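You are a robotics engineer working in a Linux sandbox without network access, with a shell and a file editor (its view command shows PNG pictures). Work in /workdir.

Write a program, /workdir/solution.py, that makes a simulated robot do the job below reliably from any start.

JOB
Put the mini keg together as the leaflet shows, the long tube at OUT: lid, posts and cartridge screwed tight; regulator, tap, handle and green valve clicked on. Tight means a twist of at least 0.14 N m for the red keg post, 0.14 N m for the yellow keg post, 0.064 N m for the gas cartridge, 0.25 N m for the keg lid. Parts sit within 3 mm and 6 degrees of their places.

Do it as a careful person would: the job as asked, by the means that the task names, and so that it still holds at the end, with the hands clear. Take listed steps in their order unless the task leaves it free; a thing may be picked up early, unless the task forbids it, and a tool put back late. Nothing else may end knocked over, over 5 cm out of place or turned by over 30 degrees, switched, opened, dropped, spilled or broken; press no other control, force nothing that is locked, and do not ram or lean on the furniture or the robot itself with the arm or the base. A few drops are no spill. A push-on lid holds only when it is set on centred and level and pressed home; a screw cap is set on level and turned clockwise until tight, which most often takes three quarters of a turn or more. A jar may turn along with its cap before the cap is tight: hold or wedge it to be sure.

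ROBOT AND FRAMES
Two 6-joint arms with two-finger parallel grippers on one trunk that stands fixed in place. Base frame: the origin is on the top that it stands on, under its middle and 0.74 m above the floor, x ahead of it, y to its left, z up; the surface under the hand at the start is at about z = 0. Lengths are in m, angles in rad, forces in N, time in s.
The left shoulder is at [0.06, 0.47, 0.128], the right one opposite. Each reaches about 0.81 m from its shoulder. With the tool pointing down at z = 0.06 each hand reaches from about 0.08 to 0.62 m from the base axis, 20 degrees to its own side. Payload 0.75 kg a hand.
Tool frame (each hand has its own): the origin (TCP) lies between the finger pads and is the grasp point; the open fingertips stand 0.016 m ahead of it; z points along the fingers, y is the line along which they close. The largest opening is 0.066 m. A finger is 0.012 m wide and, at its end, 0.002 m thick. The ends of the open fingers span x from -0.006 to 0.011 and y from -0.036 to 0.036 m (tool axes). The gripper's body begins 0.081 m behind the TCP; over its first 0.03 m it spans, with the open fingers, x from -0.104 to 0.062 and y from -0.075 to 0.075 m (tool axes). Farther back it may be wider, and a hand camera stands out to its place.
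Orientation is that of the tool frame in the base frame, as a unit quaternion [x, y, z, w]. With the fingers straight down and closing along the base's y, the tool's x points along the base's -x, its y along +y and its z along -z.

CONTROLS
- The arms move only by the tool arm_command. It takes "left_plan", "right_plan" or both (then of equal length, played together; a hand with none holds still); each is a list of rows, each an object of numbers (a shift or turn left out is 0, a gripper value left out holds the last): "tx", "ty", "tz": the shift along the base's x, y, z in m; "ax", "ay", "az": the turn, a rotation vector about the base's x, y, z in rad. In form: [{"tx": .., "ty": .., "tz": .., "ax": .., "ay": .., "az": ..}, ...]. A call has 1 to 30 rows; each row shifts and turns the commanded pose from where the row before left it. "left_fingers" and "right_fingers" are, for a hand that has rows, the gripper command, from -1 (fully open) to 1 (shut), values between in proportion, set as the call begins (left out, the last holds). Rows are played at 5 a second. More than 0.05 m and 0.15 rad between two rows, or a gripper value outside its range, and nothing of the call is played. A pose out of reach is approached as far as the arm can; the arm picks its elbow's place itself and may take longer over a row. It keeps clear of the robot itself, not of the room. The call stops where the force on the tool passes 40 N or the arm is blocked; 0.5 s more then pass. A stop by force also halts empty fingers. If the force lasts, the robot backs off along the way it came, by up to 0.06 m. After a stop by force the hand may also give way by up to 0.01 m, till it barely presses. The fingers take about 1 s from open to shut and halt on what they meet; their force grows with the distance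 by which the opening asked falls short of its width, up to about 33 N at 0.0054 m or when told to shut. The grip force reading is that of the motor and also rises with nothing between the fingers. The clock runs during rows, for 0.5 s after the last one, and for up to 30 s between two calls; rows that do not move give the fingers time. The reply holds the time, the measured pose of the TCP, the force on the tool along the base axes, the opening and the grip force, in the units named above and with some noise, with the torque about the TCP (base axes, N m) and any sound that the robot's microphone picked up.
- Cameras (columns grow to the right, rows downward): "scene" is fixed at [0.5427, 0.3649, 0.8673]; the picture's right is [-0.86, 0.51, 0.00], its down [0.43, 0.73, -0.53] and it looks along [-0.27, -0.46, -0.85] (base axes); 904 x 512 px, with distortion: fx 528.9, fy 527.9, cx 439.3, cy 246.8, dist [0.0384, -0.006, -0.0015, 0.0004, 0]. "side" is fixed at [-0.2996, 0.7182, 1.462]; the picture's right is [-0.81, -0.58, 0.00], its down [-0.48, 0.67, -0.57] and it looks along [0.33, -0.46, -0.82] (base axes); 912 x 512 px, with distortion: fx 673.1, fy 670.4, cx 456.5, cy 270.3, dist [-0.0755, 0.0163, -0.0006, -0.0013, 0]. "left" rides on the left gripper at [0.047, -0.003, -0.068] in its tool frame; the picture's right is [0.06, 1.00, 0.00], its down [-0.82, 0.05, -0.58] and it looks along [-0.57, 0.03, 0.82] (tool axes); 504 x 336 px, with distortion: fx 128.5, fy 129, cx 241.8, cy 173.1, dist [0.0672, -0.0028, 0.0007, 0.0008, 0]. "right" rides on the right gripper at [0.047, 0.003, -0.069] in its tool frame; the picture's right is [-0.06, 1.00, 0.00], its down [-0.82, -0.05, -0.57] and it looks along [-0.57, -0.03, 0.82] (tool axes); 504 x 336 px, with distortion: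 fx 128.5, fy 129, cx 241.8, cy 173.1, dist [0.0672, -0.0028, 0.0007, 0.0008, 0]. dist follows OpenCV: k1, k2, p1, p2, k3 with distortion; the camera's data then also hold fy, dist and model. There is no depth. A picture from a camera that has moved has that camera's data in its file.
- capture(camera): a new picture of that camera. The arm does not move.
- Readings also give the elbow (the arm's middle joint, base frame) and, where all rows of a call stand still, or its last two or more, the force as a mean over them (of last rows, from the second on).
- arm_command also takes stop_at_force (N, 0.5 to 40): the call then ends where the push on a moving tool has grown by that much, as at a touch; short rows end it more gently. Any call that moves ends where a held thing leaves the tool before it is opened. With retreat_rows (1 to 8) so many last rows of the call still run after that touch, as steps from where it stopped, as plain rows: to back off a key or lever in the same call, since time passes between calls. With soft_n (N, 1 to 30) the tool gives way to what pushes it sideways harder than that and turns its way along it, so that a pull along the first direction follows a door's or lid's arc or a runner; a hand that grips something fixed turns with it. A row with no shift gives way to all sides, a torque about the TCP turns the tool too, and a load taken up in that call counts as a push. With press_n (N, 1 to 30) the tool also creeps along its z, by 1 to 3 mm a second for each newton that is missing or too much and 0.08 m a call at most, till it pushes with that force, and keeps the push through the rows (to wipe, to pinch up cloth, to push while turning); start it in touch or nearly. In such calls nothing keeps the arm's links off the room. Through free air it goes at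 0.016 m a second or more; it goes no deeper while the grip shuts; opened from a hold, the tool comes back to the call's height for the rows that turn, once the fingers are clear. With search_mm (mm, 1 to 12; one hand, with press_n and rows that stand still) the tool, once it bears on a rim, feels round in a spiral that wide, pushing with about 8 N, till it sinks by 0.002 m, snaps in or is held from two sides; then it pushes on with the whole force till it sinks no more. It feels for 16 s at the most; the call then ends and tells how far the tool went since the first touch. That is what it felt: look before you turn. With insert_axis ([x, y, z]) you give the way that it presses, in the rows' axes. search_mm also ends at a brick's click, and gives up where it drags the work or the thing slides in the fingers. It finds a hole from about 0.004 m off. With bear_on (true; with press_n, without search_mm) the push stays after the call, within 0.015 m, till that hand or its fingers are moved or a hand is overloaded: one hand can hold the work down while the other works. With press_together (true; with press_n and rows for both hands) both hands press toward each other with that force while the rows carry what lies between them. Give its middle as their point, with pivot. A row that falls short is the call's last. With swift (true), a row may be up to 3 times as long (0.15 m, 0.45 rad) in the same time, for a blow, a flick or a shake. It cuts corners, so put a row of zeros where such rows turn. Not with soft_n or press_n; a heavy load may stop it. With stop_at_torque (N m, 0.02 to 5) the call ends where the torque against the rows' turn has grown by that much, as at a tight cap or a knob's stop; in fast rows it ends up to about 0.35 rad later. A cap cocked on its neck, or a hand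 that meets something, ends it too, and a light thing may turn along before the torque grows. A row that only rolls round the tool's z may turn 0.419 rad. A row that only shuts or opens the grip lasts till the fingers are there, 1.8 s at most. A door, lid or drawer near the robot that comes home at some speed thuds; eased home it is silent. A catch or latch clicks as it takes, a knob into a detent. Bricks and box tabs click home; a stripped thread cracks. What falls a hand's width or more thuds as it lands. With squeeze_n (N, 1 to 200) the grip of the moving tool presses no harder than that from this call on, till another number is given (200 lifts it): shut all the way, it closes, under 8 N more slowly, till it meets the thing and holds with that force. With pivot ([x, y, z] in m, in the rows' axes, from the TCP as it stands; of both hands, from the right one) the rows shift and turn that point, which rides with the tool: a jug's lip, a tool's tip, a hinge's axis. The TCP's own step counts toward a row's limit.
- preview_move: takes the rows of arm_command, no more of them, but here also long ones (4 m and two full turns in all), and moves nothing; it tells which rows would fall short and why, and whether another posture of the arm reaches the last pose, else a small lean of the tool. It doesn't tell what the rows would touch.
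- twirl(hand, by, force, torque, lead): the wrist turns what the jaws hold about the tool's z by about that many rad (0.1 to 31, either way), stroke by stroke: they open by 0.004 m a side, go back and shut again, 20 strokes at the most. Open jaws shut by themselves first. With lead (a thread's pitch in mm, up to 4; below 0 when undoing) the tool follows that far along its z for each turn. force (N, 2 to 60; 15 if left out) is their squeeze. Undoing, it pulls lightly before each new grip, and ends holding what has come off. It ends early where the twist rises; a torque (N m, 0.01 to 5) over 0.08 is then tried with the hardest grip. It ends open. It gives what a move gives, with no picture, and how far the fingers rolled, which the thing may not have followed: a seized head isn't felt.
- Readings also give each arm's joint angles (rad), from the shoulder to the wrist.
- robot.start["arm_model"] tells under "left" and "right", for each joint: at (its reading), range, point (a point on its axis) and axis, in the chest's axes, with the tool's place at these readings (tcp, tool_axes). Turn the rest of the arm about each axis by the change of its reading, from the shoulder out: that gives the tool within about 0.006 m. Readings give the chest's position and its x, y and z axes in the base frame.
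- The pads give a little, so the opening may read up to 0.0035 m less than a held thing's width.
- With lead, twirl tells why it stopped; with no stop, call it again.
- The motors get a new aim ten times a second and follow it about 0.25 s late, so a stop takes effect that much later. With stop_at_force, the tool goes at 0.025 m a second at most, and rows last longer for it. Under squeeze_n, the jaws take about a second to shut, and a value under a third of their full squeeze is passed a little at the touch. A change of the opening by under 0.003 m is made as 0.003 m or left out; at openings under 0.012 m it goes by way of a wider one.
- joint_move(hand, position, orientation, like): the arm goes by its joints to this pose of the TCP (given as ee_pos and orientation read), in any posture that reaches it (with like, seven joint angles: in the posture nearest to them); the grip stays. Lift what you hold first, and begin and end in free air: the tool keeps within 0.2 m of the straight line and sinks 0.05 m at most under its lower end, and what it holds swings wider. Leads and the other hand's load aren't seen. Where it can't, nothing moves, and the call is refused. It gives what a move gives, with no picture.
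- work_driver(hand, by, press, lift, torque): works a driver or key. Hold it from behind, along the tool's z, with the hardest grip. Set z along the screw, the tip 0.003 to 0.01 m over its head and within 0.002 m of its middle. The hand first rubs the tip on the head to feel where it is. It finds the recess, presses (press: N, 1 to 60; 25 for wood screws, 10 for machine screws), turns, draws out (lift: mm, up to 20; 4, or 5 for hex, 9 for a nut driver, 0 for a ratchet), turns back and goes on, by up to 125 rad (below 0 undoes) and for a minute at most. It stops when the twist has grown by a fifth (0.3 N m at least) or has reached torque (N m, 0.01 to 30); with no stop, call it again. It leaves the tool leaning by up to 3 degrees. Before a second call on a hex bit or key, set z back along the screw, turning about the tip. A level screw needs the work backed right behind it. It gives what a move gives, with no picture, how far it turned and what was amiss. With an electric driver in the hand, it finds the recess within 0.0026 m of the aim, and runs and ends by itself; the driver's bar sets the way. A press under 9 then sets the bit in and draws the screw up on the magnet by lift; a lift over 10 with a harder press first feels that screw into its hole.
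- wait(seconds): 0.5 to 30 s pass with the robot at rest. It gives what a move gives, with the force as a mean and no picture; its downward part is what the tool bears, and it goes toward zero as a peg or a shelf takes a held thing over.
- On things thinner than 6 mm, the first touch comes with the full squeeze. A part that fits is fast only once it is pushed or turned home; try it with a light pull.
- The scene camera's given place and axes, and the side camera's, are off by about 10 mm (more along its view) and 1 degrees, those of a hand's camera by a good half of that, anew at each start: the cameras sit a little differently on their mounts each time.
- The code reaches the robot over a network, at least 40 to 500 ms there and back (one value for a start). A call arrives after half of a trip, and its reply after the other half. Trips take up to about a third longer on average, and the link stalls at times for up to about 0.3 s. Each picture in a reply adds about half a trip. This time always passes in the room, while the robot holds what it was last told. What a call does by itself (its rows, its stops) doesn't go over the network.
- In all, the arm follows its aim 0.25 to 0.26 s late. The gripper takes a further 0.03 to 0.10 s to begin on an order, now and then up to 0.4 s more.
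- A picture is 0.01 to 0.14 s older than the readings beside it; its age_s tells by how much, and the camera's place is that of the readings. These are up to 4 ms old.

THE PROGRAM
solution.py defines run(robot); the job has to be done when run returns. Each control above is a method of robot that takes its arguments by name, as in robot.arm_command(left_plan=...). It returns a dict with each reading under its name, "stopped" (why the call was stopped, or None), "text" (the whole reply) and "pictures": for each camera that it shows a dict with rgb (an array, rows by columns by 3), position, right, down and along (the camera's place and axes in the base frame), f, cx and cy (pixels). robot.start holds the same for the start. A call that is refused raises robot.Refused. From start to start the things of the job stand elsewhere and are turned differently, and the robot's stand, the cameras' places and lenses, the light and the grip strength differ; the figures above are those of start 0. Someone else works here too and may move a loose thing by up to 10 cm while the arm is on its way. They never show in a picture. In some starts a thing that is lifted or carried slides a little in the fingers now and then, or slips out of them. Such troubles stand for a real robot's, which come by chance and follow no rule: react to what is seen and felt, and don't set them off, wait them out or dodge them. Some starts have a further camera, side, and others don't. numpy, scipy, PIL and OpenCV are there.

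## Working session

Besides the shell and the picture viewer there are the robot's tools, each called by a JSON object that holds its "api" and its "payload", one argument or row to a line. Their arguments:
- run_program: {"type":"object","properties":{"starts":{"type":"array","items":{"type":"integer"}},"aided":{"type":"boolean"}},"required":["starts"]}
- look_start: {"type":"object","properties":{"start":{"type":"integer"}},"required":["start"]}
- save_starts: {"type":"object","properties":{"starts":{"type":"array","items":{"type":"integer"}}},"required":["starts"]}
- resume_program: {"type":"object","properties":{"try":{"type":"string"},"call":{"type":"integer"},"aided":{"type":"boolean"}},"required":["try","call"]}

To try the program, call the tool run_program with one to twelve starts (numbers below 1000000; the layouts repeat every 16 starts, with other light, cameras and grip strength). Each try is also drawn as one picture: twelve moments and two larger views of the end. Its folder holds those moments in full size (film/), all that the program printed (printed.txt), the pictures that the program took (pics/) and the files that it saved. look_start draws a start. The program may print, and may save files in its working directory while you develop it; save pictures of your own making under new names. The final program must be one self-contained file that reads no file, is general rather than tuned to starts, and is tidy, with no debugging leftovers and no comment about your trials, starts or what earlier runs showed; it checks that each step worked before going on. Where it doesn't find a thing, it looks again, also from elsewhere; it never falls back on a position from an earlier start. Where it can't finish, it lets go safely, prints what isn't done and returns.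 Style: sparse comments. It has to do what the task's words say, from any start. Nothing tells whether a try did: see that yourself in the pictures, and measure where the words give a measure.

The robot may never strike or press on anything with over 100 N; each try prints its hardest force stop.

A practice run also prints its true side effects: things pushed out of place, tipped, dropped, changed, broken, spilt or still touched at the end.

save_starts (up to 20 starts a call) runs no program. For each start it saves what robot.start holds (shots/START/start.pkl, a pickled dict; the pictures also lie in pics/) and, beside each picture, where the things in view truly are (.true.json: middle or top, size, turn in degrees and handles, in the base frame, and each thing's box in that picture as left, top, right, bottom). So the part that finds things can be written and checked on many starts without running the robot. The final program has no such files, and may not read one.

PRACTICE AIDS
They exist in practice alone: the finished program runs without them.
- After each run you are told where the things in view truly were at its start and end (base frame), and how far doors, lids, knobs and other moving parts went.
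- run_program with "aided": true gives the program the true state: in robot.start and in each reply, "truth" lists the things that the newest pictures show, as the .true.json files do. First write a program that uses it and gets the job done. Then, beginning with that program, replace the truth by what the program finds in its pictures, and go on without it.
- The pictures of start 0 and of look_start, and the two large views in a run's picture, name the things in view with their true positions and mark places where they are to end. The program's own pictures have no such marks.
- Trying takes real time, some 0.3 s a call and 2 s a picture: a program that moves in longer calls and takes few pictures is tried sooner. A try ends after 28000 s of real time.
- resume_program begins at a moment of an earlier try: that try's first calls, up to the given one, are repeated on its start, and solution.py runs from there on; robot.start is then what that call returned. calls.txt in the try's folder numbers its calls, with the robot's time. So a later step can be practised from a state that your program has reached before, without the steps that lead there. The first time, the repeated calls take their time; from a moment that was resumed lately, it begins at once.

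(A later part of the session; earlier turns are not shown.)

```bash
cd /workdir; sed -n 255,275p src/10_vision.py; cat src/40_arm.py
```

```text
class Fit:
    """A pose fitted to edges in one or more pictures.

    edges(picture, T) gives the model's edge points; doubt (6 deviations along axes) is how far
    the pose may stray from T while it turns about the model's point pivot."""

    def __init__(self, pictures, edges, T, pivot, doubt, reaches=(4, 3, 2, 1.5), axes=np.eye(3),
                 slack=(0, 0), sign=0, start=None):
        basis = np.kron(np.eye(2), axes)
        prior = basis @ np.diag(1 / np.square(doubt)) @ basis.T
        self.pose = T if start is None else start
        for reach in reaches:
            about = carry(self.pose, pivot)
            matches = [Match(p, *edges(p, self.pose), about, reach, sign) for p in pictures]
            home, step = difference(self.pose, T, about), np.zeros(6)
            for _ in range(5):
                self.H, b = (sum(e) for e in zip(*(m.equations(step, slack) for m in matches)))
                step = np.linalg.solve(self.H + prior, b + prior @ home)
            self.pose = nudged(self.pose, step, about)
        self.about = carry(self.pose, pivot)
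# ---------------------------------------------------------------- moving

SAG = np.array([0., -2.2, -2., 0., 0., 0.]) * 1e-3
FRICTION = np.array([2., 1.3, 1.4, 2., 2., 2.]) * 1e-3
STIFFNESS = np.array([100., 250., 240., 75., 130., 40.])
FINE_SHARE = np.array([2., 1.5, 2.5, 12., 12., 12.]) * 1e-3
FINE_GAIN = np.array([1., 2., 1.2, 0.9, 0.9, 0.9])
ROW_SHIFT, ROW_TURN = 0.048, 0.145
JOINT_COST = np.array([2.5, 2.5, 2., 1., 1.2, 0.8])


def usable(q, spare=0.):
    with np.errstate(invalid='ignore'):
        inside = ((q > JOINT_LOW + spare) & (q < JOINT_HIGH - spare)).all(-1)
        return inside & (q[..., 4] < 1.94 + 0.11 * np.cos(q[..., 5]) - spare)


def effort(a, b):
    return norm((a - b) * JOINT_COST)


class Arm:
    def __init__(self, world, side):
        self.world, self.side = world, side
        start = world.reading
        model = start['arm_model'][side]
        axes = np.array(model['axis'])
        self.signs = np.array([1, 1, 1, -1, 1, -1]) if axes[0, 2] < 0 else np.ones(6)
        self.signs[0] = np.sign(axes[0, 2])
        self.shoulder = np.round(np.add(model['point'][1], start['chest position']), 3)
        self.facing = -np.sign(self.shoulder[1]) * 0.7
        self.aim = self.nominal(self.angles(model['at']))
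        self.told_mount = inverse(self.aim) @ Picture(start['pictures'][side]).pose
        self.seen_mount = self.told_mount
        self.errors = np.zeros(17)
        self.trim = np.zeros((2, 6))
        self.aim_known = False
        self.load = self.grip = self.plan = None

    def read(self, name):
        return np.array(self.world.reading[f'{self.side}_{name}'])

    def angles(self, reading):
        return np.delete(reading, 2) * self.signs

    @property
    def q(self):
        """The joint angles, sharpened by the finer reading of the tool's position."""
        q = self.angles(self.read('joint angles'))
        J = jacobian(q)[:3]
        miss = self.read('ee_pos') - self.nominal(q)[:3, 3]
        return q + J.T @ np.linalg.solve(J @ J.T + 0.02 * np.eye(3), miss)

    @property
    def opening(self):
        return float(self.read('opening'))

    @property
    def pose(self):
        return self.tool(self.q)

    def nominal(self, q):
        return frame(p=self.shoulder) @ chain(q)[0]

    # errors: joint offsets (6), give under the arm's weight (2), base shift (3), camera mount (6)

    def bent(self, q, errors):
        give = np.zeros(np.shape(q))
        give[..., 1:3] = weight_moments(q) * errors[6:8]
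        return errors[:6] + give

    def tool(self, q, errors=None):
        errors = self.errors if errors is None else errors
        return frame(p=self.shoulder + errors[8:11]) @ chain(q + self.bent(q, errors))[0]

    def mount(self, errors=None):
        return nudged(self.seen_mount, (self.errors if errors is None else errors)[11:], TIP)

    def solve(self, T):
        true = unchain(frame(p=-self.shoulder - self.errors[8:11]) @ T)
        return true - self.bent(true - self.errors[:6], self.errors)

    def reaches(self, q, spare=0.):
        return usable(q - self.facing * np.eye(6)[0], spare)

    def look(self):
        data = self.world.call('capture', camera=self.side)['pictures'][self.side]
        picture = Picture(data)
        picture.arm, picture.q, picture.opening = self, self.q, self.opening
        self.place_camera(picture)
        mask_fingers(picture, picture.tool, picture.opening)
        return picture

    def place_camera(self, picture):
        picture.tool = self.tool(picture.q)
        picture.pose = picture.tool @ self.mount()

    def lead(self, q, sense):
        """How far the motors' aim has to run ahead of joints that move this way."""
        loads = np.r_[1, weight_moments(q), 1, 1, 1]
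        trim = (self.trim[0] * (1 - sense) + self.trim[1] * (1 + sense)) / 2
        return (SAG + FRICTION * sense) * loads + np.eye(6)[1] * 2e-3 * sense + trim

    def send(self, aims, opening=None, **options):
        """Plays tool frames as rows. Returns whether they ended at a stop that was asked for."""
        rows = []
        for T in aims:
            step = difference(self.aim, T, self.aim[:3, 3])
            count = int(max(norm(step[:3]) / ROW_SHIFT, norm(step[3:]) / ROW_TURN)) + 1
            rows += [dict(zip(('tx', 'ty', 'tz', 'ax', 'ay', 'az'), (step / count).tolist()))] * count
            self.aim = T
        if opening is not None:
            options[f'{self.side}_fingers'] = float(np.clip(1 - 2 * opening / WIDE, -1, 1))
        for first in range(0, len(rows), 30):
            stopped = self.world.call('arm_command', **{f'{self.side}_plan': rows[first:first + 30]},
                                      **options)['stopped']
            if stopped:
                self.aim, self.aim_known = self.nominal(self.q), False
                if 'torque grew' not in stopped and 'it sank' not in stopped:
                    raise Trouble(stopped)
                return True
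        return False

    def follow(self, path, rest=1, learn=0., force=0., play=2e-3, **options):
        """Goes through joint angles, a row each, bearing down with a force.

        learn is the share of the final miss that later moves allow for."""
        behind, aims = self.q, []
        for q in path:
            behind = np.clip(behind, q - play, q + play)
            give = -force * jacobian(q, TIP)[2] / STIFFNESS if force else 0
            sense = np.clip((q - behind + give) / play, -1, 1)
            aims.append(q + give + self.lead(q, sense))
        stopped = self.send(self.nominal(np.array(aims + aims[-1:] * rest)), **options)
        short = np.clip(path[-1] - self.q, -0.012, 0.012)
        self.trim += learn * short * np.array([(sense < -0.9) + 0.5 * (sense > 0.9),
                                               (sense > 0.9) + 0.5 * (sense < -0.9)])
        return stopped

    def line(self, start, goal, step=0.01, step_turn=0.08):
        """Tool frames along the straight way, without its start."""
        way = difference(start, goal, start[:3, 3])
        count = int(max(norm(way[:3]) / step, norm(way[3:]) / step_turn)) + 1
        return np.array([nudged(start, way * (k + 1) / count, start[:3, 3]) for k in range(count)])

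    def slide(self, goal, step=0.008, **options):
        path = self.solve(self.line(self.pose, goal, step))
        if not self.reaches(path, -0.1).all():
            raise Trouble('out of reach')
        return self.follow(np.vstack([path[:-1], (path[-2:].mean(0) + path[-1]) / 2, path[-1]]), **options)

    def within_reach(self, T):
        """The frame T, if need be with the hand tipped toward the shoulder about the fingertips."""
        tip = carry(T, TIP)
        axis = unit(np.cross(tip - self.shoulder, UP))
        tipped = [nudged(T, np.r_[0, 0, 0, axis * angle * DEG], tip) for angle in (0, 2, -2, 5, -5, 10, -10, 20)]
        return next((T for T in tipped if self.reaches(self.solve(T), -0.05)), T)

    def withdraw(self, distance):
        self.slide(self.within_reach(self.pose @ shift(z=-distance)), rest=2)

    def fix_aim(self):
        """Makes the pose that the robot holds known again. The hand has to be in free air."""
        q = self.q
        T = self.nominal(q + self.lead(q, 0))
        v = rotvec(T[:3, :3])
        quaternion = np.r_[unit(v) * np.sin(norm(v) / 2), np.cos(norm(v) / 2)]
        try:
            self.world.call('joint_move', hand=self.side, position=T[:3, 3].tolist(),
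                            orientation=quaternion.tolist(), like=self.read('joint angles').tolist())
        except Trouble:
            return
        self.aim, self.aim_known = T, True

    def travel(self, goal, rest=1, opening=None):
        """Goes to joint angles on a way that clears everything known, slowly where it is close."""
        if not self.aim_known and self.room(self.q) > 0.025:
            self.fix_aim()
        stops, path = self.route(self.q, goal, max(opening or 0, self.opening)), []
        for a, b in zip(stops, stops[1:]):
            q = np.linspace(a, b, int(effort(a, b) / 0.1) + 3)
            T = self.tool(q)
            steps = np.array([difference(A, B, A[:3, 3]) for A, B in zip(T, T[1:])])
            pace = np.clip(self.room(q[1:]) + 0.002, 0.01, 0.03 if self.load else 0.044)
            rows = np.r_[0, np.cumsum(np.maximum((norm(steps[:, :3]) + 0.06 * norm(steps[:, 3:])) / pace,
                                                 norm(steps[:, 3:]) / 0.135))]
            times = np.r_[np.linspace(0, rows[-1], int(rows[-1]) + 2)[1:-1], max(rows[-1] - 0.2, 0), rows[-1]]
            path += list(a + (b - a) * np.interp(times, rows, np.linspace(0, 1, len(q)))[:, None])
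        self.trim *= 0.5
        self.follow(path, rest, opening=opening)
        if rest and np.abs(self.q - goal).max() > 0.018:
            self.aim_known = False

    def route(self, start, goal, opening):
        """The shortest clear way over raised and random stops, checked lazily."""
        ends, dice = np.array([start, goal]), self.world.dice
        at_ends = self.room(ends, opening) - 2.5 * MM
        T = self.tool(ends)
        backed = [shift(z=up) @ T @ shift(z=-back) for up in (0, 0.03, 0.08, 0.15) for back in (0, 0.05)]
        nodes = self.solve(np.vstack(backed[1:]))
        for margin, count in ((0.025, 0), (0.025, 40), (0.02, 150), (0.012, 150), (0.005, 300)):

            def spare(q):
                need = np.minimum((at_ends + 1.6 * margin * effort(q[:, None], ends)).min(1), margin)
                return self.room(q, opening) - need

            def clear(a, b):
                return spare(np.linspace(a, b, int(effort(a, b) / 0.05) + 3)).min() >= 0

            if not count and clear(start, goal):
                return ends
            mixed = start + (goal - start) * np.clip(dice.uniform(-0.5, 1.5, (count, 1)), 0, 1)
            noise = (dice.normal(size=(count, 6)) - np.eye(6)[1]) * dice.uniform(0.03, 0.45, (count, 1))
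            tried = np.vstack([nodes, mixed + noise])
            tried = tried[self.reaches(tried)]
            stops = shortest_way(np.vstack([ends, tried[spare(tried) > 0]]), clear) if len(tried) else None
            if stops is not None:
                return stops
        raise Trouble('no clear way')

    def balls(self, q, opening=None):
        """Centres and radii of balls that cover the hand, the load and the links."""
        hand = hand_balls(self.opening if opening is None else opening)
        _, elbow, wrist = chain(q + self.bent(q, self.errors))
        links = [wrist + (elbow - wrist) * k / 6 for k in range(1, 7)] + [elbow * 0.8, elbow * 0.6]
        centres = [carry(self.tool(q), hand[:, :3]), np.stack(links, -2) + self.shoulder]
        return np.concatenate(centres, -2), np.r_[hand[:, 3], np.full(len(links), 0.04)]

    def room(self, q, opening=None, ignore=()):
        """The least distance from the arm, and from what it holds, to anything else."""
        centres, radii = self.balls(q, opening)
        if self.load:
            skin = carry(self.tool(q) @ self.grip, self.load.kind.skin)
            centres, radii = np.concatenate([centres, skin], -2), np.r_[radii, np.zeros(skin.shape[-2])]
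        return self.world.room(centres, radii, self, (self.load, *ignore))

    def settle(self, goal, point, within=0.5 * MM, height=1 * MM, tries=5):
        """Brings a point of the tool to where goal puts it, mostly with the light wrist joints."""
        weight = 2.5 / np.array([within, within, height, 0.02, 0.02, 0.04])
        for left in range(tries, -1, -1):
            miss = difference(self.pose, goal, carry(self.pose, point))
            if not left or norm(miss[:2]) < within and (np.abs(miss * weight) < 2.5).all():
                return miss
            J = jacobian(self.q, point) * weight[:, None]
            step = np.linalg.solve(J.T @ J + np.diag(1 / FINE_SHARE ** 2), J.T @ (weight * miss))
            aim = unchain(frame(p=-self.shoulder) @ self.aim)
            self.send([self.nominal(aim + step * FINE_GAIN)] * 2)

    def set_fingers(self, opening, squeeze=200.):
        self.send([self.aim], opening, squeeze_n=squeeze)

    def press(self, q, point, force):
        """Has a point of the tool, which is held up at q, press down with a force."""
        give = -force * jacobian(q, point)[2] / STIFFNESS
        self.send([self.nominal(q + give + self.lead(q, np.clip(give / 0.002, -1, 1)))] * 3)

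    def feel_in(self, force):
        """Feels round for a hole and presses into it. Where none is found, a stop ends the push."""
        if not self.send([self.aim] * 3, press_n=force, search_mm=3, insert_axis=[0, 0, -1]):
            self.send([shift(z=-0.01) @ self.aim], stop_at_force=2)

    def relax(self):
        self.follow([self.q])


def shortest_way(nodes, clear):
    """From nodes[0] to nodes[1] over links that pass clear()."""
    cost = effort(nodes[:, None], nodes) + 0.5
    checked = set()
    for _ in range(150):
        total, came = cost[0].copy(), np.zeros(len(nodes), int)
        for _ in range(4):
            via = total[:, None] + cost
            better = via.min(0) < total
            came, total = np.where(better, via.argmin(0), came), np.minimum(total, via.min(0))
        if not np.isfinite(total[1]):
            return None
        way = [1]
        while way[0]:
            way.insert(0, came[way[0]])
        for a, b in zip(way, way[1:]):
            if (a, b) not in checked and not clear(nodes[a], nodes[b]):
                cost[a, b] = cost[b, a] = np.inf
                break
            checked.add((a, b))
        else:
            return nodes[way]
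    return None


class World:
    """The robot and everything that it knows of."""

    def __init__(self, robot):
        self.robot, self.reading = robot, robot.start
        self.dice, self.snaps = np.random.default_rng(0), 0
        self.arms = [Arm(self, side) for side in ('right', 'left')]
        fixtures = [drum(50, 0, 60), drum(32, 0, 1000), box((690, -900, 0), (900, 900, 900)),
                    box((-300, -900, 0), (900, -640, 900))]
        for arm in self.arms:
            foot = frame(p=arm.shoulder * [1, 1, 0])
            fixtures += [drum(112, 0, 22, foot), drum(65, 0, 150, foot)]
        self.things = [obstacle('stand and walls', *fixtures)]

    def call(self, control, **arguments):
        try:
            reply = getattr(self.robot, control)(**arguments)
        except self.robot.Refused as refusal:
            raise Trouble(f'{control} was refused: {refusal}') from None
        if 'clock' in reply:
            self.reading = reply
        self.snaps += 'snap' in str(reply.get('heard'))
        if reply.get('heard'): note('HEARD', reply['heard'])
        return reply

    def other(self, arm):
        return self.arms[arm is self.arms[0]]

    def room(self, centres, radii, arm, ignore=()):
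        least = np.minimum(centres[..., 2] - radii, 0.1)
        flat = centres.reshape(-1, 3)
        low, high = flat.min(0), flat.max(0)
        for thing in self.things:
            for solid in thing.kind.solids if thing not in ignore else ():
                middle = carry(thing.pose, solid.place[:3, 3])
                if norm(middle - np.clip(middle, low, high)) < norm(solid.half) + 0.08:
                    least = np.minimum(least, solid.distance(centres, thing.pose) - radii)
        others, sizes = self.other(arm).balls(self.other(arm).q)
        for centre, size in zip(others[::4], sizes[::4]):
            if self.other(arm) not in ignore and norm(centre - np.clip(centre, low, high)) < 0.2:
                least = np.minimum(least, norm(centres - centre) - radii - size - 0.04)
        return least.min(-1)
```

```bash
cd /workdir; cat src/50_find.py src/55_parts.py
```

```text
# ---------------------------------------------------------------- finding things

WORK_LOW, WORK_HIGH = np.array([0.04, -0.58]), np.array([0.63, 0.335])
GAZE = unit(np.array([-0.27, 0., 1.]))


def peaks(score, count, apart):
    """Indices of the highest places of a map that lie apart by so many cells."""
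    score, found = score.copy(), []
    for _ in range(count):
        i, j = np.unravel_index(score.argmax(), score.shape)
        found.append((i, j))
        score[max(i - apart, 0):i + apart + 1, max(j - apart, 0):j + apart + 1] = -np.inf
    return found


def disc_mean(image, inner, outer):
    r = norm(grid(span(outer, 1), span(outer, 1))).reshape(2 * round(outer) + 1, -1)
    kernel = ((r >= inner) & (r <= outer)).astype(np.float32)
    return cv2.filter2D(image.astype(np.float32), -1, kernel / kernel.sum())


def edges_of(kind, blockers=()):
    return lambda picture, T: edge_points(picture, kind.bodies, T, blockers)


def rim_of_keg(picture, T, spacing):
    return edge_points(picture, KEG.bodies[:1], T, spacing=spacing)


def fit_keg(picture, T, reaches):
    return Fit([picture], edges_of(KEG), T, KEG.middle, np.repeat([0.01, 0.06], 3), reaches)


def spot_keg(picture):
    """The keg in a picture whose camera may be some degrees off: by its deck, neck and labels."""
    xs, ys = np.arange(0.05, 0.65, 0.003), np.arange(-0.5, 0.35, 0.003)
    cells = np.c_[grid(xs, ys), np.full(len(xs) * len(ys), DECK * MM)].reshape(len(xs), -1, 3)
    uv = picture.project(cells)
    light, red, yellow = np.moveaxis(sample(picture.tint(), uv), -1, 0)
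    grey = ramp(red + yellow, -0.2, -0.4) * ramp(light, -0.8, -0.3) * picture.shows(uv)
    hole = np.clip(disc_mean(light, 9, 14) - disc_mean(light, 0, 3.5), 0, 1.2)
    score = disc_mean(grey, 9, 24) - disc_mean(grey, 32, 38) + hole * picture.shows(uv) * 0.6
    yaws, scales = grid(np.arange(72) * 5 * DEG, np.arange(0.85, 1.2, 0.05)).T
    marks = np.vstack([(ring(4, 5) + LABEL * [side, 1, 0]) for side in (-1, 1)]
                      + [ring(1.5, 5) + [side * PORT_X, 0, 0] for side in (-1, 1)]) * MM
    fits = []
    for cell in peaks(score, 3, 12):
        spots = cells[cell] + carry(spin(yaws), marks) * scales[:, None, None]
        seen = sample(picture.tint(), picture.project(spots)).reshape(-1, 4, 5, 3).mean(2)
        match = (np.minimum(seen[:, 0, 1], 0.3) * 3 + np.minimum(seen[:, 1, 2] - seen[:, 1, 1], 0.3)
                 - seen[:, 2:, 0].mean(1) * 0.5)
        k = match.argmax()
        for scale, yaw in grid(scales[k] * np.array([0.94, 1, 1.06]), yaws[k] + np.array([-3, 3]) * DEG):
            deck = picture.eye + (cells[cell] - picture.eye) / scale
            fits.append(fit_keg(picture, frame(turn(Z, yaw), deck - KEG.middle), (8, 6, 4, 3, 2)))
    best = max(fits, key=lambda fit: fit.score)
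    return max([fit_keg(picture, best.pose, (reach, 3, 2, 1.5)) for reach in (3, 6, 9)],
               key=lambda fit: fit.score)


def calibrate(arms, sights, keg):
    """Fits the arms' errors and the keg's place to (picture, fit) pairs of the keg."""
    doubt = np.r_[0.012, 0.02, 0.02, 0.05, 0.04, 0.07, 0.002, 0.002, [1.5 * MM] * 3,
                  [0.25 * MM] * 3, [0.003] * 3]
    doubt = np.r_[0.1, 0.1, 1., np.tile(doubt, len(arms))]
    seen = np.array([inverse(picture.pose) @ fit.alone for picture, fit in sights])
    angles = np.array([picture.q for picture, _ in sights])
    owner = np.array([arms.index(picture.arm) for picture, _ in sights])
    slack = np.diag(np.repeat([0.3 * MM, 0.003], 3) ** 2)
    roots = np.array([np.linalg.cholesky(np.linalg.inv(np.linalg.inv(fit.H + np.eye(6)) + slack)).T
                      for _, fit in sights])
    start = keg.pose

    def placed(x):
        return shift(x[0], x[1]) @ start @ spin(x[2])

    def misses(x):
        T, out = placed(x), np.zeros((len(sights), 6))
        for k, arm in enumerate(arms):
            errors, own = x[3 + 17 * k:20 + 17 * k], np.flatnonzero(owner == k)
            for i, S in zip(own, arm.tool(angles[own], errors) @ arm.mount(errors) @ seen[own]):
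                out[i] = roots[i] @ difference(T, S, carry(T, KEG.middle))
        return out

    x = np.concatenate([np.zeros(3)] + [arm.errors for arm in arms])
    for _ in range(8):
        miss = misses(x)
        weight = np.repeat(1 / np.sqrt(1 + (miss ** 2).sum(1) / 25), 6)
        J = np.stack([(misses(x + 1e-4 * d) - miss).ravel() / 1e-4 for d in np.diag(doubt)], 1)
        x = x - doubt * np.linalg.solve(J.T @ (J * weight[:, None]) + np.eye(len(x)),
                                        J.T @ (weight * miss.ravel()) + x / doubt)
    for k, arm in enumerate(arms):
        arm.errors = x[3 + 17 * k:20 + 17 * k]
    keg.pose = placed(x)
    return norm(misses(x))


def viewpoints(arm, point, distances, tilts, room=0.03, headings=18):
    """Joint angles and camera places from which the hand's camera looks at a point."""
    heading, tilt, distance = grid(np.arange(headings) * 2 * np.pi / headings, np.array(tilts) * DEG, distances).T
    T = tool_frame(np.zeros(3), heading, tilt)
    eyes = point - T[:, :3, :3] @ GAZE * distance[:, None]
    T[:, :3, 3] = eyes - T[:, :3, :3] @ arm.mount()[:3, 3]
    q = arm.solve(T)
    keep = arm.reaches(q, 0.05)
    q, eyes = q[keep], eyes[keep]
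    keep = arm.room(q, ignore=[arm.world.other(arm)]) > room if len(q) else []
    return q[keep], eyes[keep]
# ---------------------------------------------------------------- telling the parts apart

CELL = 0.0025
VIEW_SLACK = (0.4 * MM, 0.003)


def likeness(colour, tint):
    """How well tints fit a material, from 0 to 1. A mirror shows the wood, but darker."""
    light, red, yellow = np.moveaxis(tint, -1, 0)
    warm, hue = red + yellow, red - 0.6 * yellow
    limits = {
        'steel': [(warm, -0.12, -0.35), (np.abs(hue), 0.25, 0.12), (light, -1.1, -0.6)],
        'black': [(light, -0.3, -0.8), (warm, 0.05, -0.2)],
        'mirror': [(light, 0, -0.3), (np.abs(hue), 0.15, 0.08)],
        'green': [(hue, -0.15, -0.4), (red, -0.15, -0.35)],
        'yellow': [(hue, -0.08, -0.25), (red, -0.45, -0.3)],
        'gold': [(hue, -0.03, -0.15), (red, -0.4, -0.25)],
        'red': [(hue, 0.25, 0.45)],
        'orange': [(red, 0.08, 0.22), (hue, 0.02, 0.08), (hue, 0.55, 0.4)],
        'brown': [(hue, 0.03, 0.08), (hue, 0.35, 0.25), (light, 0.1, -0.2)]}
    return np.prod([ramp(*limit) for limit in limits[colour]], axis=0)


def blockers_of(things):
    return [(thing.kind.bodies, thing.pose) for thing in things if thing.kind.bodies]


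def best_views(pictures, point, blockers, count):
    """The nearest pictures that show a point and its surroundings."""
    around = point + ring(0.012, 5)
    showing = [p for p in pictures if p.shows(p.project(around)).sum() > 3]
    showing.sort(key=lambda p: norm(p.eye - point))
    return list(itertools.islice((p for p in showing if hidden(p.eye, around, blockers).sum() < 2), count))


class Ground:
    """A patch of a level surface, and the pictures' views of it past the keg."""

    def __init__(self, pictures, low, high, level=0., keg=None):
        self.xs, self.ys = (np.arange(a, b, CELL) for a, b in zip(low, high))
        self.pictures, self.level, self.masks = pictures, level, []
        for picture in pictures:
            mask = picture.free.copy()
            if keg:
                uv = picture.project(carry(keg.pose, KEG.bodies[0].corners(24)))
                cv2.fillConvexPoly(mask, cv2.convexHull(uv.round().astype(np.int32)), 0)
            self.masks.append(cv2.erode(mask, np.ones((3, 3), np.uint8), borderValue=0))

    def chart(self, height, measure):
        """The mean over the pictures of a measure of tint, at a height above each cell."""
        cells = grid(self.xs, self.ys, [self.level + height]).reshape(len(self.xs), -1, 3)
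        total = weights = 0.
        for picture, mask in zip(self.pictures, self.masks):
            uv = picture.project(cells.astype(np.float32))
            weight = sample(mask, uv, cv2.INTER_NEAREST) / (norm(cells - picture.eye) / 0.3) ** 3
            total, weights = total + weight * measure(sample(picture.tint(), uv)), weights + weight
        return total / (weights + 0.15)

    def covers(self, point):
        return self.xs[0] < point[0] < self.xs[-1] and self.ys[0] < point[1] < self.ys[-1]

    def places(self, score, count, apart):
        return [np.array([self.xs[i], self.ys[j], self.level])
                for i, j in peaks(score, count, int(apart / CELL)) if score[i, j] > 0.08]


def colour_score(kind, poses, pictures, blockers):
    """For a stack of poses: how well the part's colours show on it, and not around it."""
    sums = np.zeros((4, len(poses)))
    for picture in pictures:
        for colour, points, normals in kind.coats:
            P, N = carry(poses, points), normals @ np.swapaxes(poses[:, :3, :3], 1, 2)
            facing = (unit(picture.eye - P) * N).sum(-1) / (4 if colour == 'mirror' else 1)
            seen = ~hidden(picture.eye, P[len(P) // 2], blockers) / norm(picture.eye - P)
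            ray = unit(P - picture.eye)
            side = N - ray * (N * ray).sum(-1, keepdims=True)
            for k, (where, weight) in enumerate(((P, np.maximum(facing, 0)),
                                                 (P + unit(side) * 0.005, (norm(side) > 0.9) * (colour != 'mirror')))):
                uv = picture.project(where)
                weight = weight * seen * picture.shows(uv)
                sums[2 * k] += (weight * likeness(colour, sample(picture.tint(), uv))).sum(1)
                sums[2 * k + 1] += weight.sum(1)
    return sums[0] / (sums[1] + 1) - 0.6 * sums[2] / (sums[3] + 1)


def levelled(kind, T):
    """The pose T, tilted into the nearest of the ways in which the part rests."""
    up, ups = T[2, :3], np.array([UP] + [rest[2, :3] for rest in kind.rests])
    if kind.round:
        ups[:, :2] = norm(ups[:, :2])[:, None] * unit(up[:2] + 1e-9)
    return T @ frame(bend(ups[(ups @ up).argmax()], up), kind.middle) @ frame(p=-kind.middle)


def fit_resting(kind, T, pictures, blockers, reaches=(3, 2, 1.5), start=None, tilt=0.004):
    doubt = np.array([0.006, 0.006, 0.003, tilt, tilt, 0.2])
    return Fit(pictures, edges_of(kind, blockers), T, kind.middle, doubt, reaches, slack=VIEW_SLACK, start=start)


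def merit(kind, fit, pictures, blockers):
    return np.sqrt(max(colour_score(kind, fit.pose[None], pictures, blockers)[0], 0) * fit.score)


def refit(part, pictures, blockers):
    """Sets a part's pose from close pictures; it may be some millimetres off. Returns the merit."""
    kind, T = part.kind, levelled(part.kind, part.pose)
    moves = frame(p=grid(*[span(6, 1.2)] * 3) * MM)
    fits = [fit_resting(kind, T, pictures, blockers, (4, 3, 2, 1.5))]
    fits += [fit_resting(kind, T, pictures, blockers, (2, 1.5, 1.5), start)
             for start in likeliest(pictures, edges_of(kind, blockers), T, moves)]
    fits.append(fit_resting(kind, part.pose, pictures, blockers, (4, 3, 3, 2, 1.5), tilt=0.25))
    merits = [merit(kind, fit, pictures, blockers) for fit in fits]
    merits[-1] -= 0.1
    part.pose = fits[np.argmax(merits)].pose
    return max(merits)


class Guess(Thing):
    """A part's likeliest pose near a place, for one way of resting."""

    def __init__(self, kind, rest, place, pictures, blockers, odds=1.):
        upright = kind.round and abs(rest[2, 2]) > 0.95
        reach = 0.004 if kind.round else 0.01
        x, y, yaw = grid(span(reach, reach / 2), span(reach, reach / 2),
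                         [0] if upright else np.arange(24) * 15 * DEG).T
        poses = frame(p=place) @ shift(x, y) @ spin(yaw) @ rest
        views = best_views(pictures, place + UP * carry(rest, kind.skin)[:, 2].max(), blockers, 4)
        self.kind, self.pose, self.score = kind, poses[0], 0.
        if not views:
            return
        colours = colour_score(kind, poses, views[:3], blockers)
        starts = [colours.argmax(), (colours - (np.cos(yaw - yaw[colours.argmax()]) > 0)).argmax()]
        for k in starts[:1 if upright else 2] if colours.max() > 0.15 else ():
            fit = fit_resting(kind, poses[k], views, blockers, tilt=0.004 if upright else 0.03)
            score = merit(kind, fit, views, blockers) * (1 - 0.25 / len(views) ** 2) * odds
            if score > self.score:
                self.pose, self.score = fit.pose, score


def guesses_for(kind, ground, known, count=4):
    blockers = blockers_of(known)
    colour, points, _ = max((c for c in kind.coats if c[0] != 'mirror'), key=lambda c: len(c[1]))
    holes = [hole for thing in known if kind in thing.kind.holds for hole in carry(thing.pose, thing.kind.holes)]
    found = [Guess(kind, np.eye(4), hole, ground.pictures, blockers) for hole in holes if ground.covers(hole)]
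    charts, cells = {}, grid(ground.xs, ground.ys, [ground.level + 0.008]).reshape(len(ground.xs), -1, 3)
    free = np.min([thing.distance(cells) for thing in known], axis=0) > 0
    for rest, odds in zip(kind.rests, kind.odds):
        P = carry(rest, points)
        height = round(np.percentile(P[:, 2], 75) / 0.004) * 0.004
        if height not in charts:
            charts[height] = ground.chart(height, lambda tint: likeness(colour, tint))
        r = norm(P[:, :2] - P[:, :2].mean(0)) / CELL
        inner, outer = (r.min(), r.max()) if kind is GASKET else (0, np.percentile(r, 70))
        score = disc_mean(charts[height], inner, outer) - disc_mean(charts[height], r.max() + 1, r.max() + 4)
        found += [Guess(kind, rest, place, ground.pictures, blockers, odds)
                  for place in ground.places(score * free, count + 2 * (colour == 'steel'), 0.015)]
    return found


def overlap(a, b):
    """Whether two things would lie in each other."""
    core = carry(a.pose, np.linspace(0.15, 0.85, 5)[:, None] * 2 * a.kind.middle)
    return a.kind is not GASKET and b.distance(core).min() < 2 * MM


def find_parts(kinds, ground, known, least=0.3):
    """The best fitting parts, as many of each kind as kinds holds, each in a place of its own."""
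    wanted, found = list(kinds), []
    guesses = sum((guesses_for(kind, ground, known) for kind in dict.fromkeys(kinds)), [])
    for guess in sorted(guesses, key=lambda guess: -guess.score):
        others = found + [thing for thing in known if not len(thing.kind.holes)]
        if guess.score > least and guess.kind in wanted and not any(
                overlap(guess, other) or other in found and overlap(other, guess) for other in others):
            wanted.remove(guess.kind)
            found.append(guess)
    return found


def edge_score(kind, poses, pictures):
    total, count = 0., 5.
    for picture in pictures:
        eye = carry(inverse(poses[0]), picture.eye)
        P, t = kind.bodies[0].outline(eye, max(norm(kind.solids[0].half) / 8, 0.006))
        uv, normal = edge_normals(picture, carry(poses, P), t @ np.swapaxes(poses[:, :3, :3], 1, 2))
        seen = picture.shows(uv)
        strength = np.max([picture.slope(uv + k * normal, normal) for k in (-1.5, 0, 1.5)], axis=0)
        total, count = total + (np.minimum(strength, 0.25) * seen).sum(1), count + seen.sum(1)
    return total / count


def fit_flat(kind, T, pictures, blockers, reaches=(4, 3, 2)):
    doubt = np.array([0.01, 0.01, 0.002, 0.002, 0.002, 0.1])
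    return Fit(pictures, edges_of(kind, blockers), T, kind.middle, doubt, reaches, slack=VIEW_SLACK)


def find_block(kind, ground, known, parts):
    """A block, by the edges of its top round a dark hole or a standing part."""
    light = ground.chart(kind.middle[2], lambda tint: np.clip(tint[..., 0], -1, 0.4))
    dark = disc_mean(light, 5, 7) - disc_mean(light, 0, 1) - 2 * np.abs(disc_mean(light, 5, 7) - 0.25)
    places = ground.places(dark + 0.5, 8, 0.02) + [p.pose[:3, 3] * [1, 1, 0] for p in parts if p.pose[2, 2] > 0.95]
    blockers, tried = blockers_of(known), []
    for place in places:
        views = best_views(ground.pictures, place + kind.middle, blockers, 4)
        turns = frame(p=place) @ spin(np.arange(120) * 3 * DEG)
        poses = np.vstack([turns @ shift(-hole[0]) for hole in kind.holes[:2]])
        if views and not any(thing.distance(place + UP * 0.005) < 0 for thing in known):
            scores = edge_score(kind, poses, views)
            tried.append((scores.max(), poses[scores.argmax()], views))
    fits = [fit_flat(kind, T, views, blockers) for _, T, views in sorted(tried, key=lambda t: -t[0])[:3]]
    best = max(fits, key=lambda fit: fit.score, default=None)
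    if best:
        thing = Thing(kind, best.pose)
        thing.score = best.score
        return thing


def find_leaflet(pictures, keg):
    x, y, yaw = grid(np.arange(0.38, 0.64, 0.008), np.arange(-0.26, 0.1, 0.012), span(12, 4) * DEG).T
    poses = shift(x, y) @ spin(yaw)
    face = np.vstack([grid([0], span(200, 50), [12]), grid([0], [-198, 198], [60, 120])]) * MM
    beside = np.vstack([grid([-12], span(200, 50), [0]), grid([-5], [-235, 235], [0, 10])]) * MM
    score = 0.
    for picture in pictures:
        for points, sign in ((carry(LEAN, face), 1), (beside, -1)):
            uv = picture.project(carry(poses, points))
            white = likeness('steel', sample(picture.tint(), uv))
            score = score + sign * ((white - 0.5) * picture.shows(uv)).sum(1)
    T = poses[score.argmax()]
    return fit_flat(LEAFLET, T, pictures, blockers_of([keg]), (8, 5, 3, 2))
```

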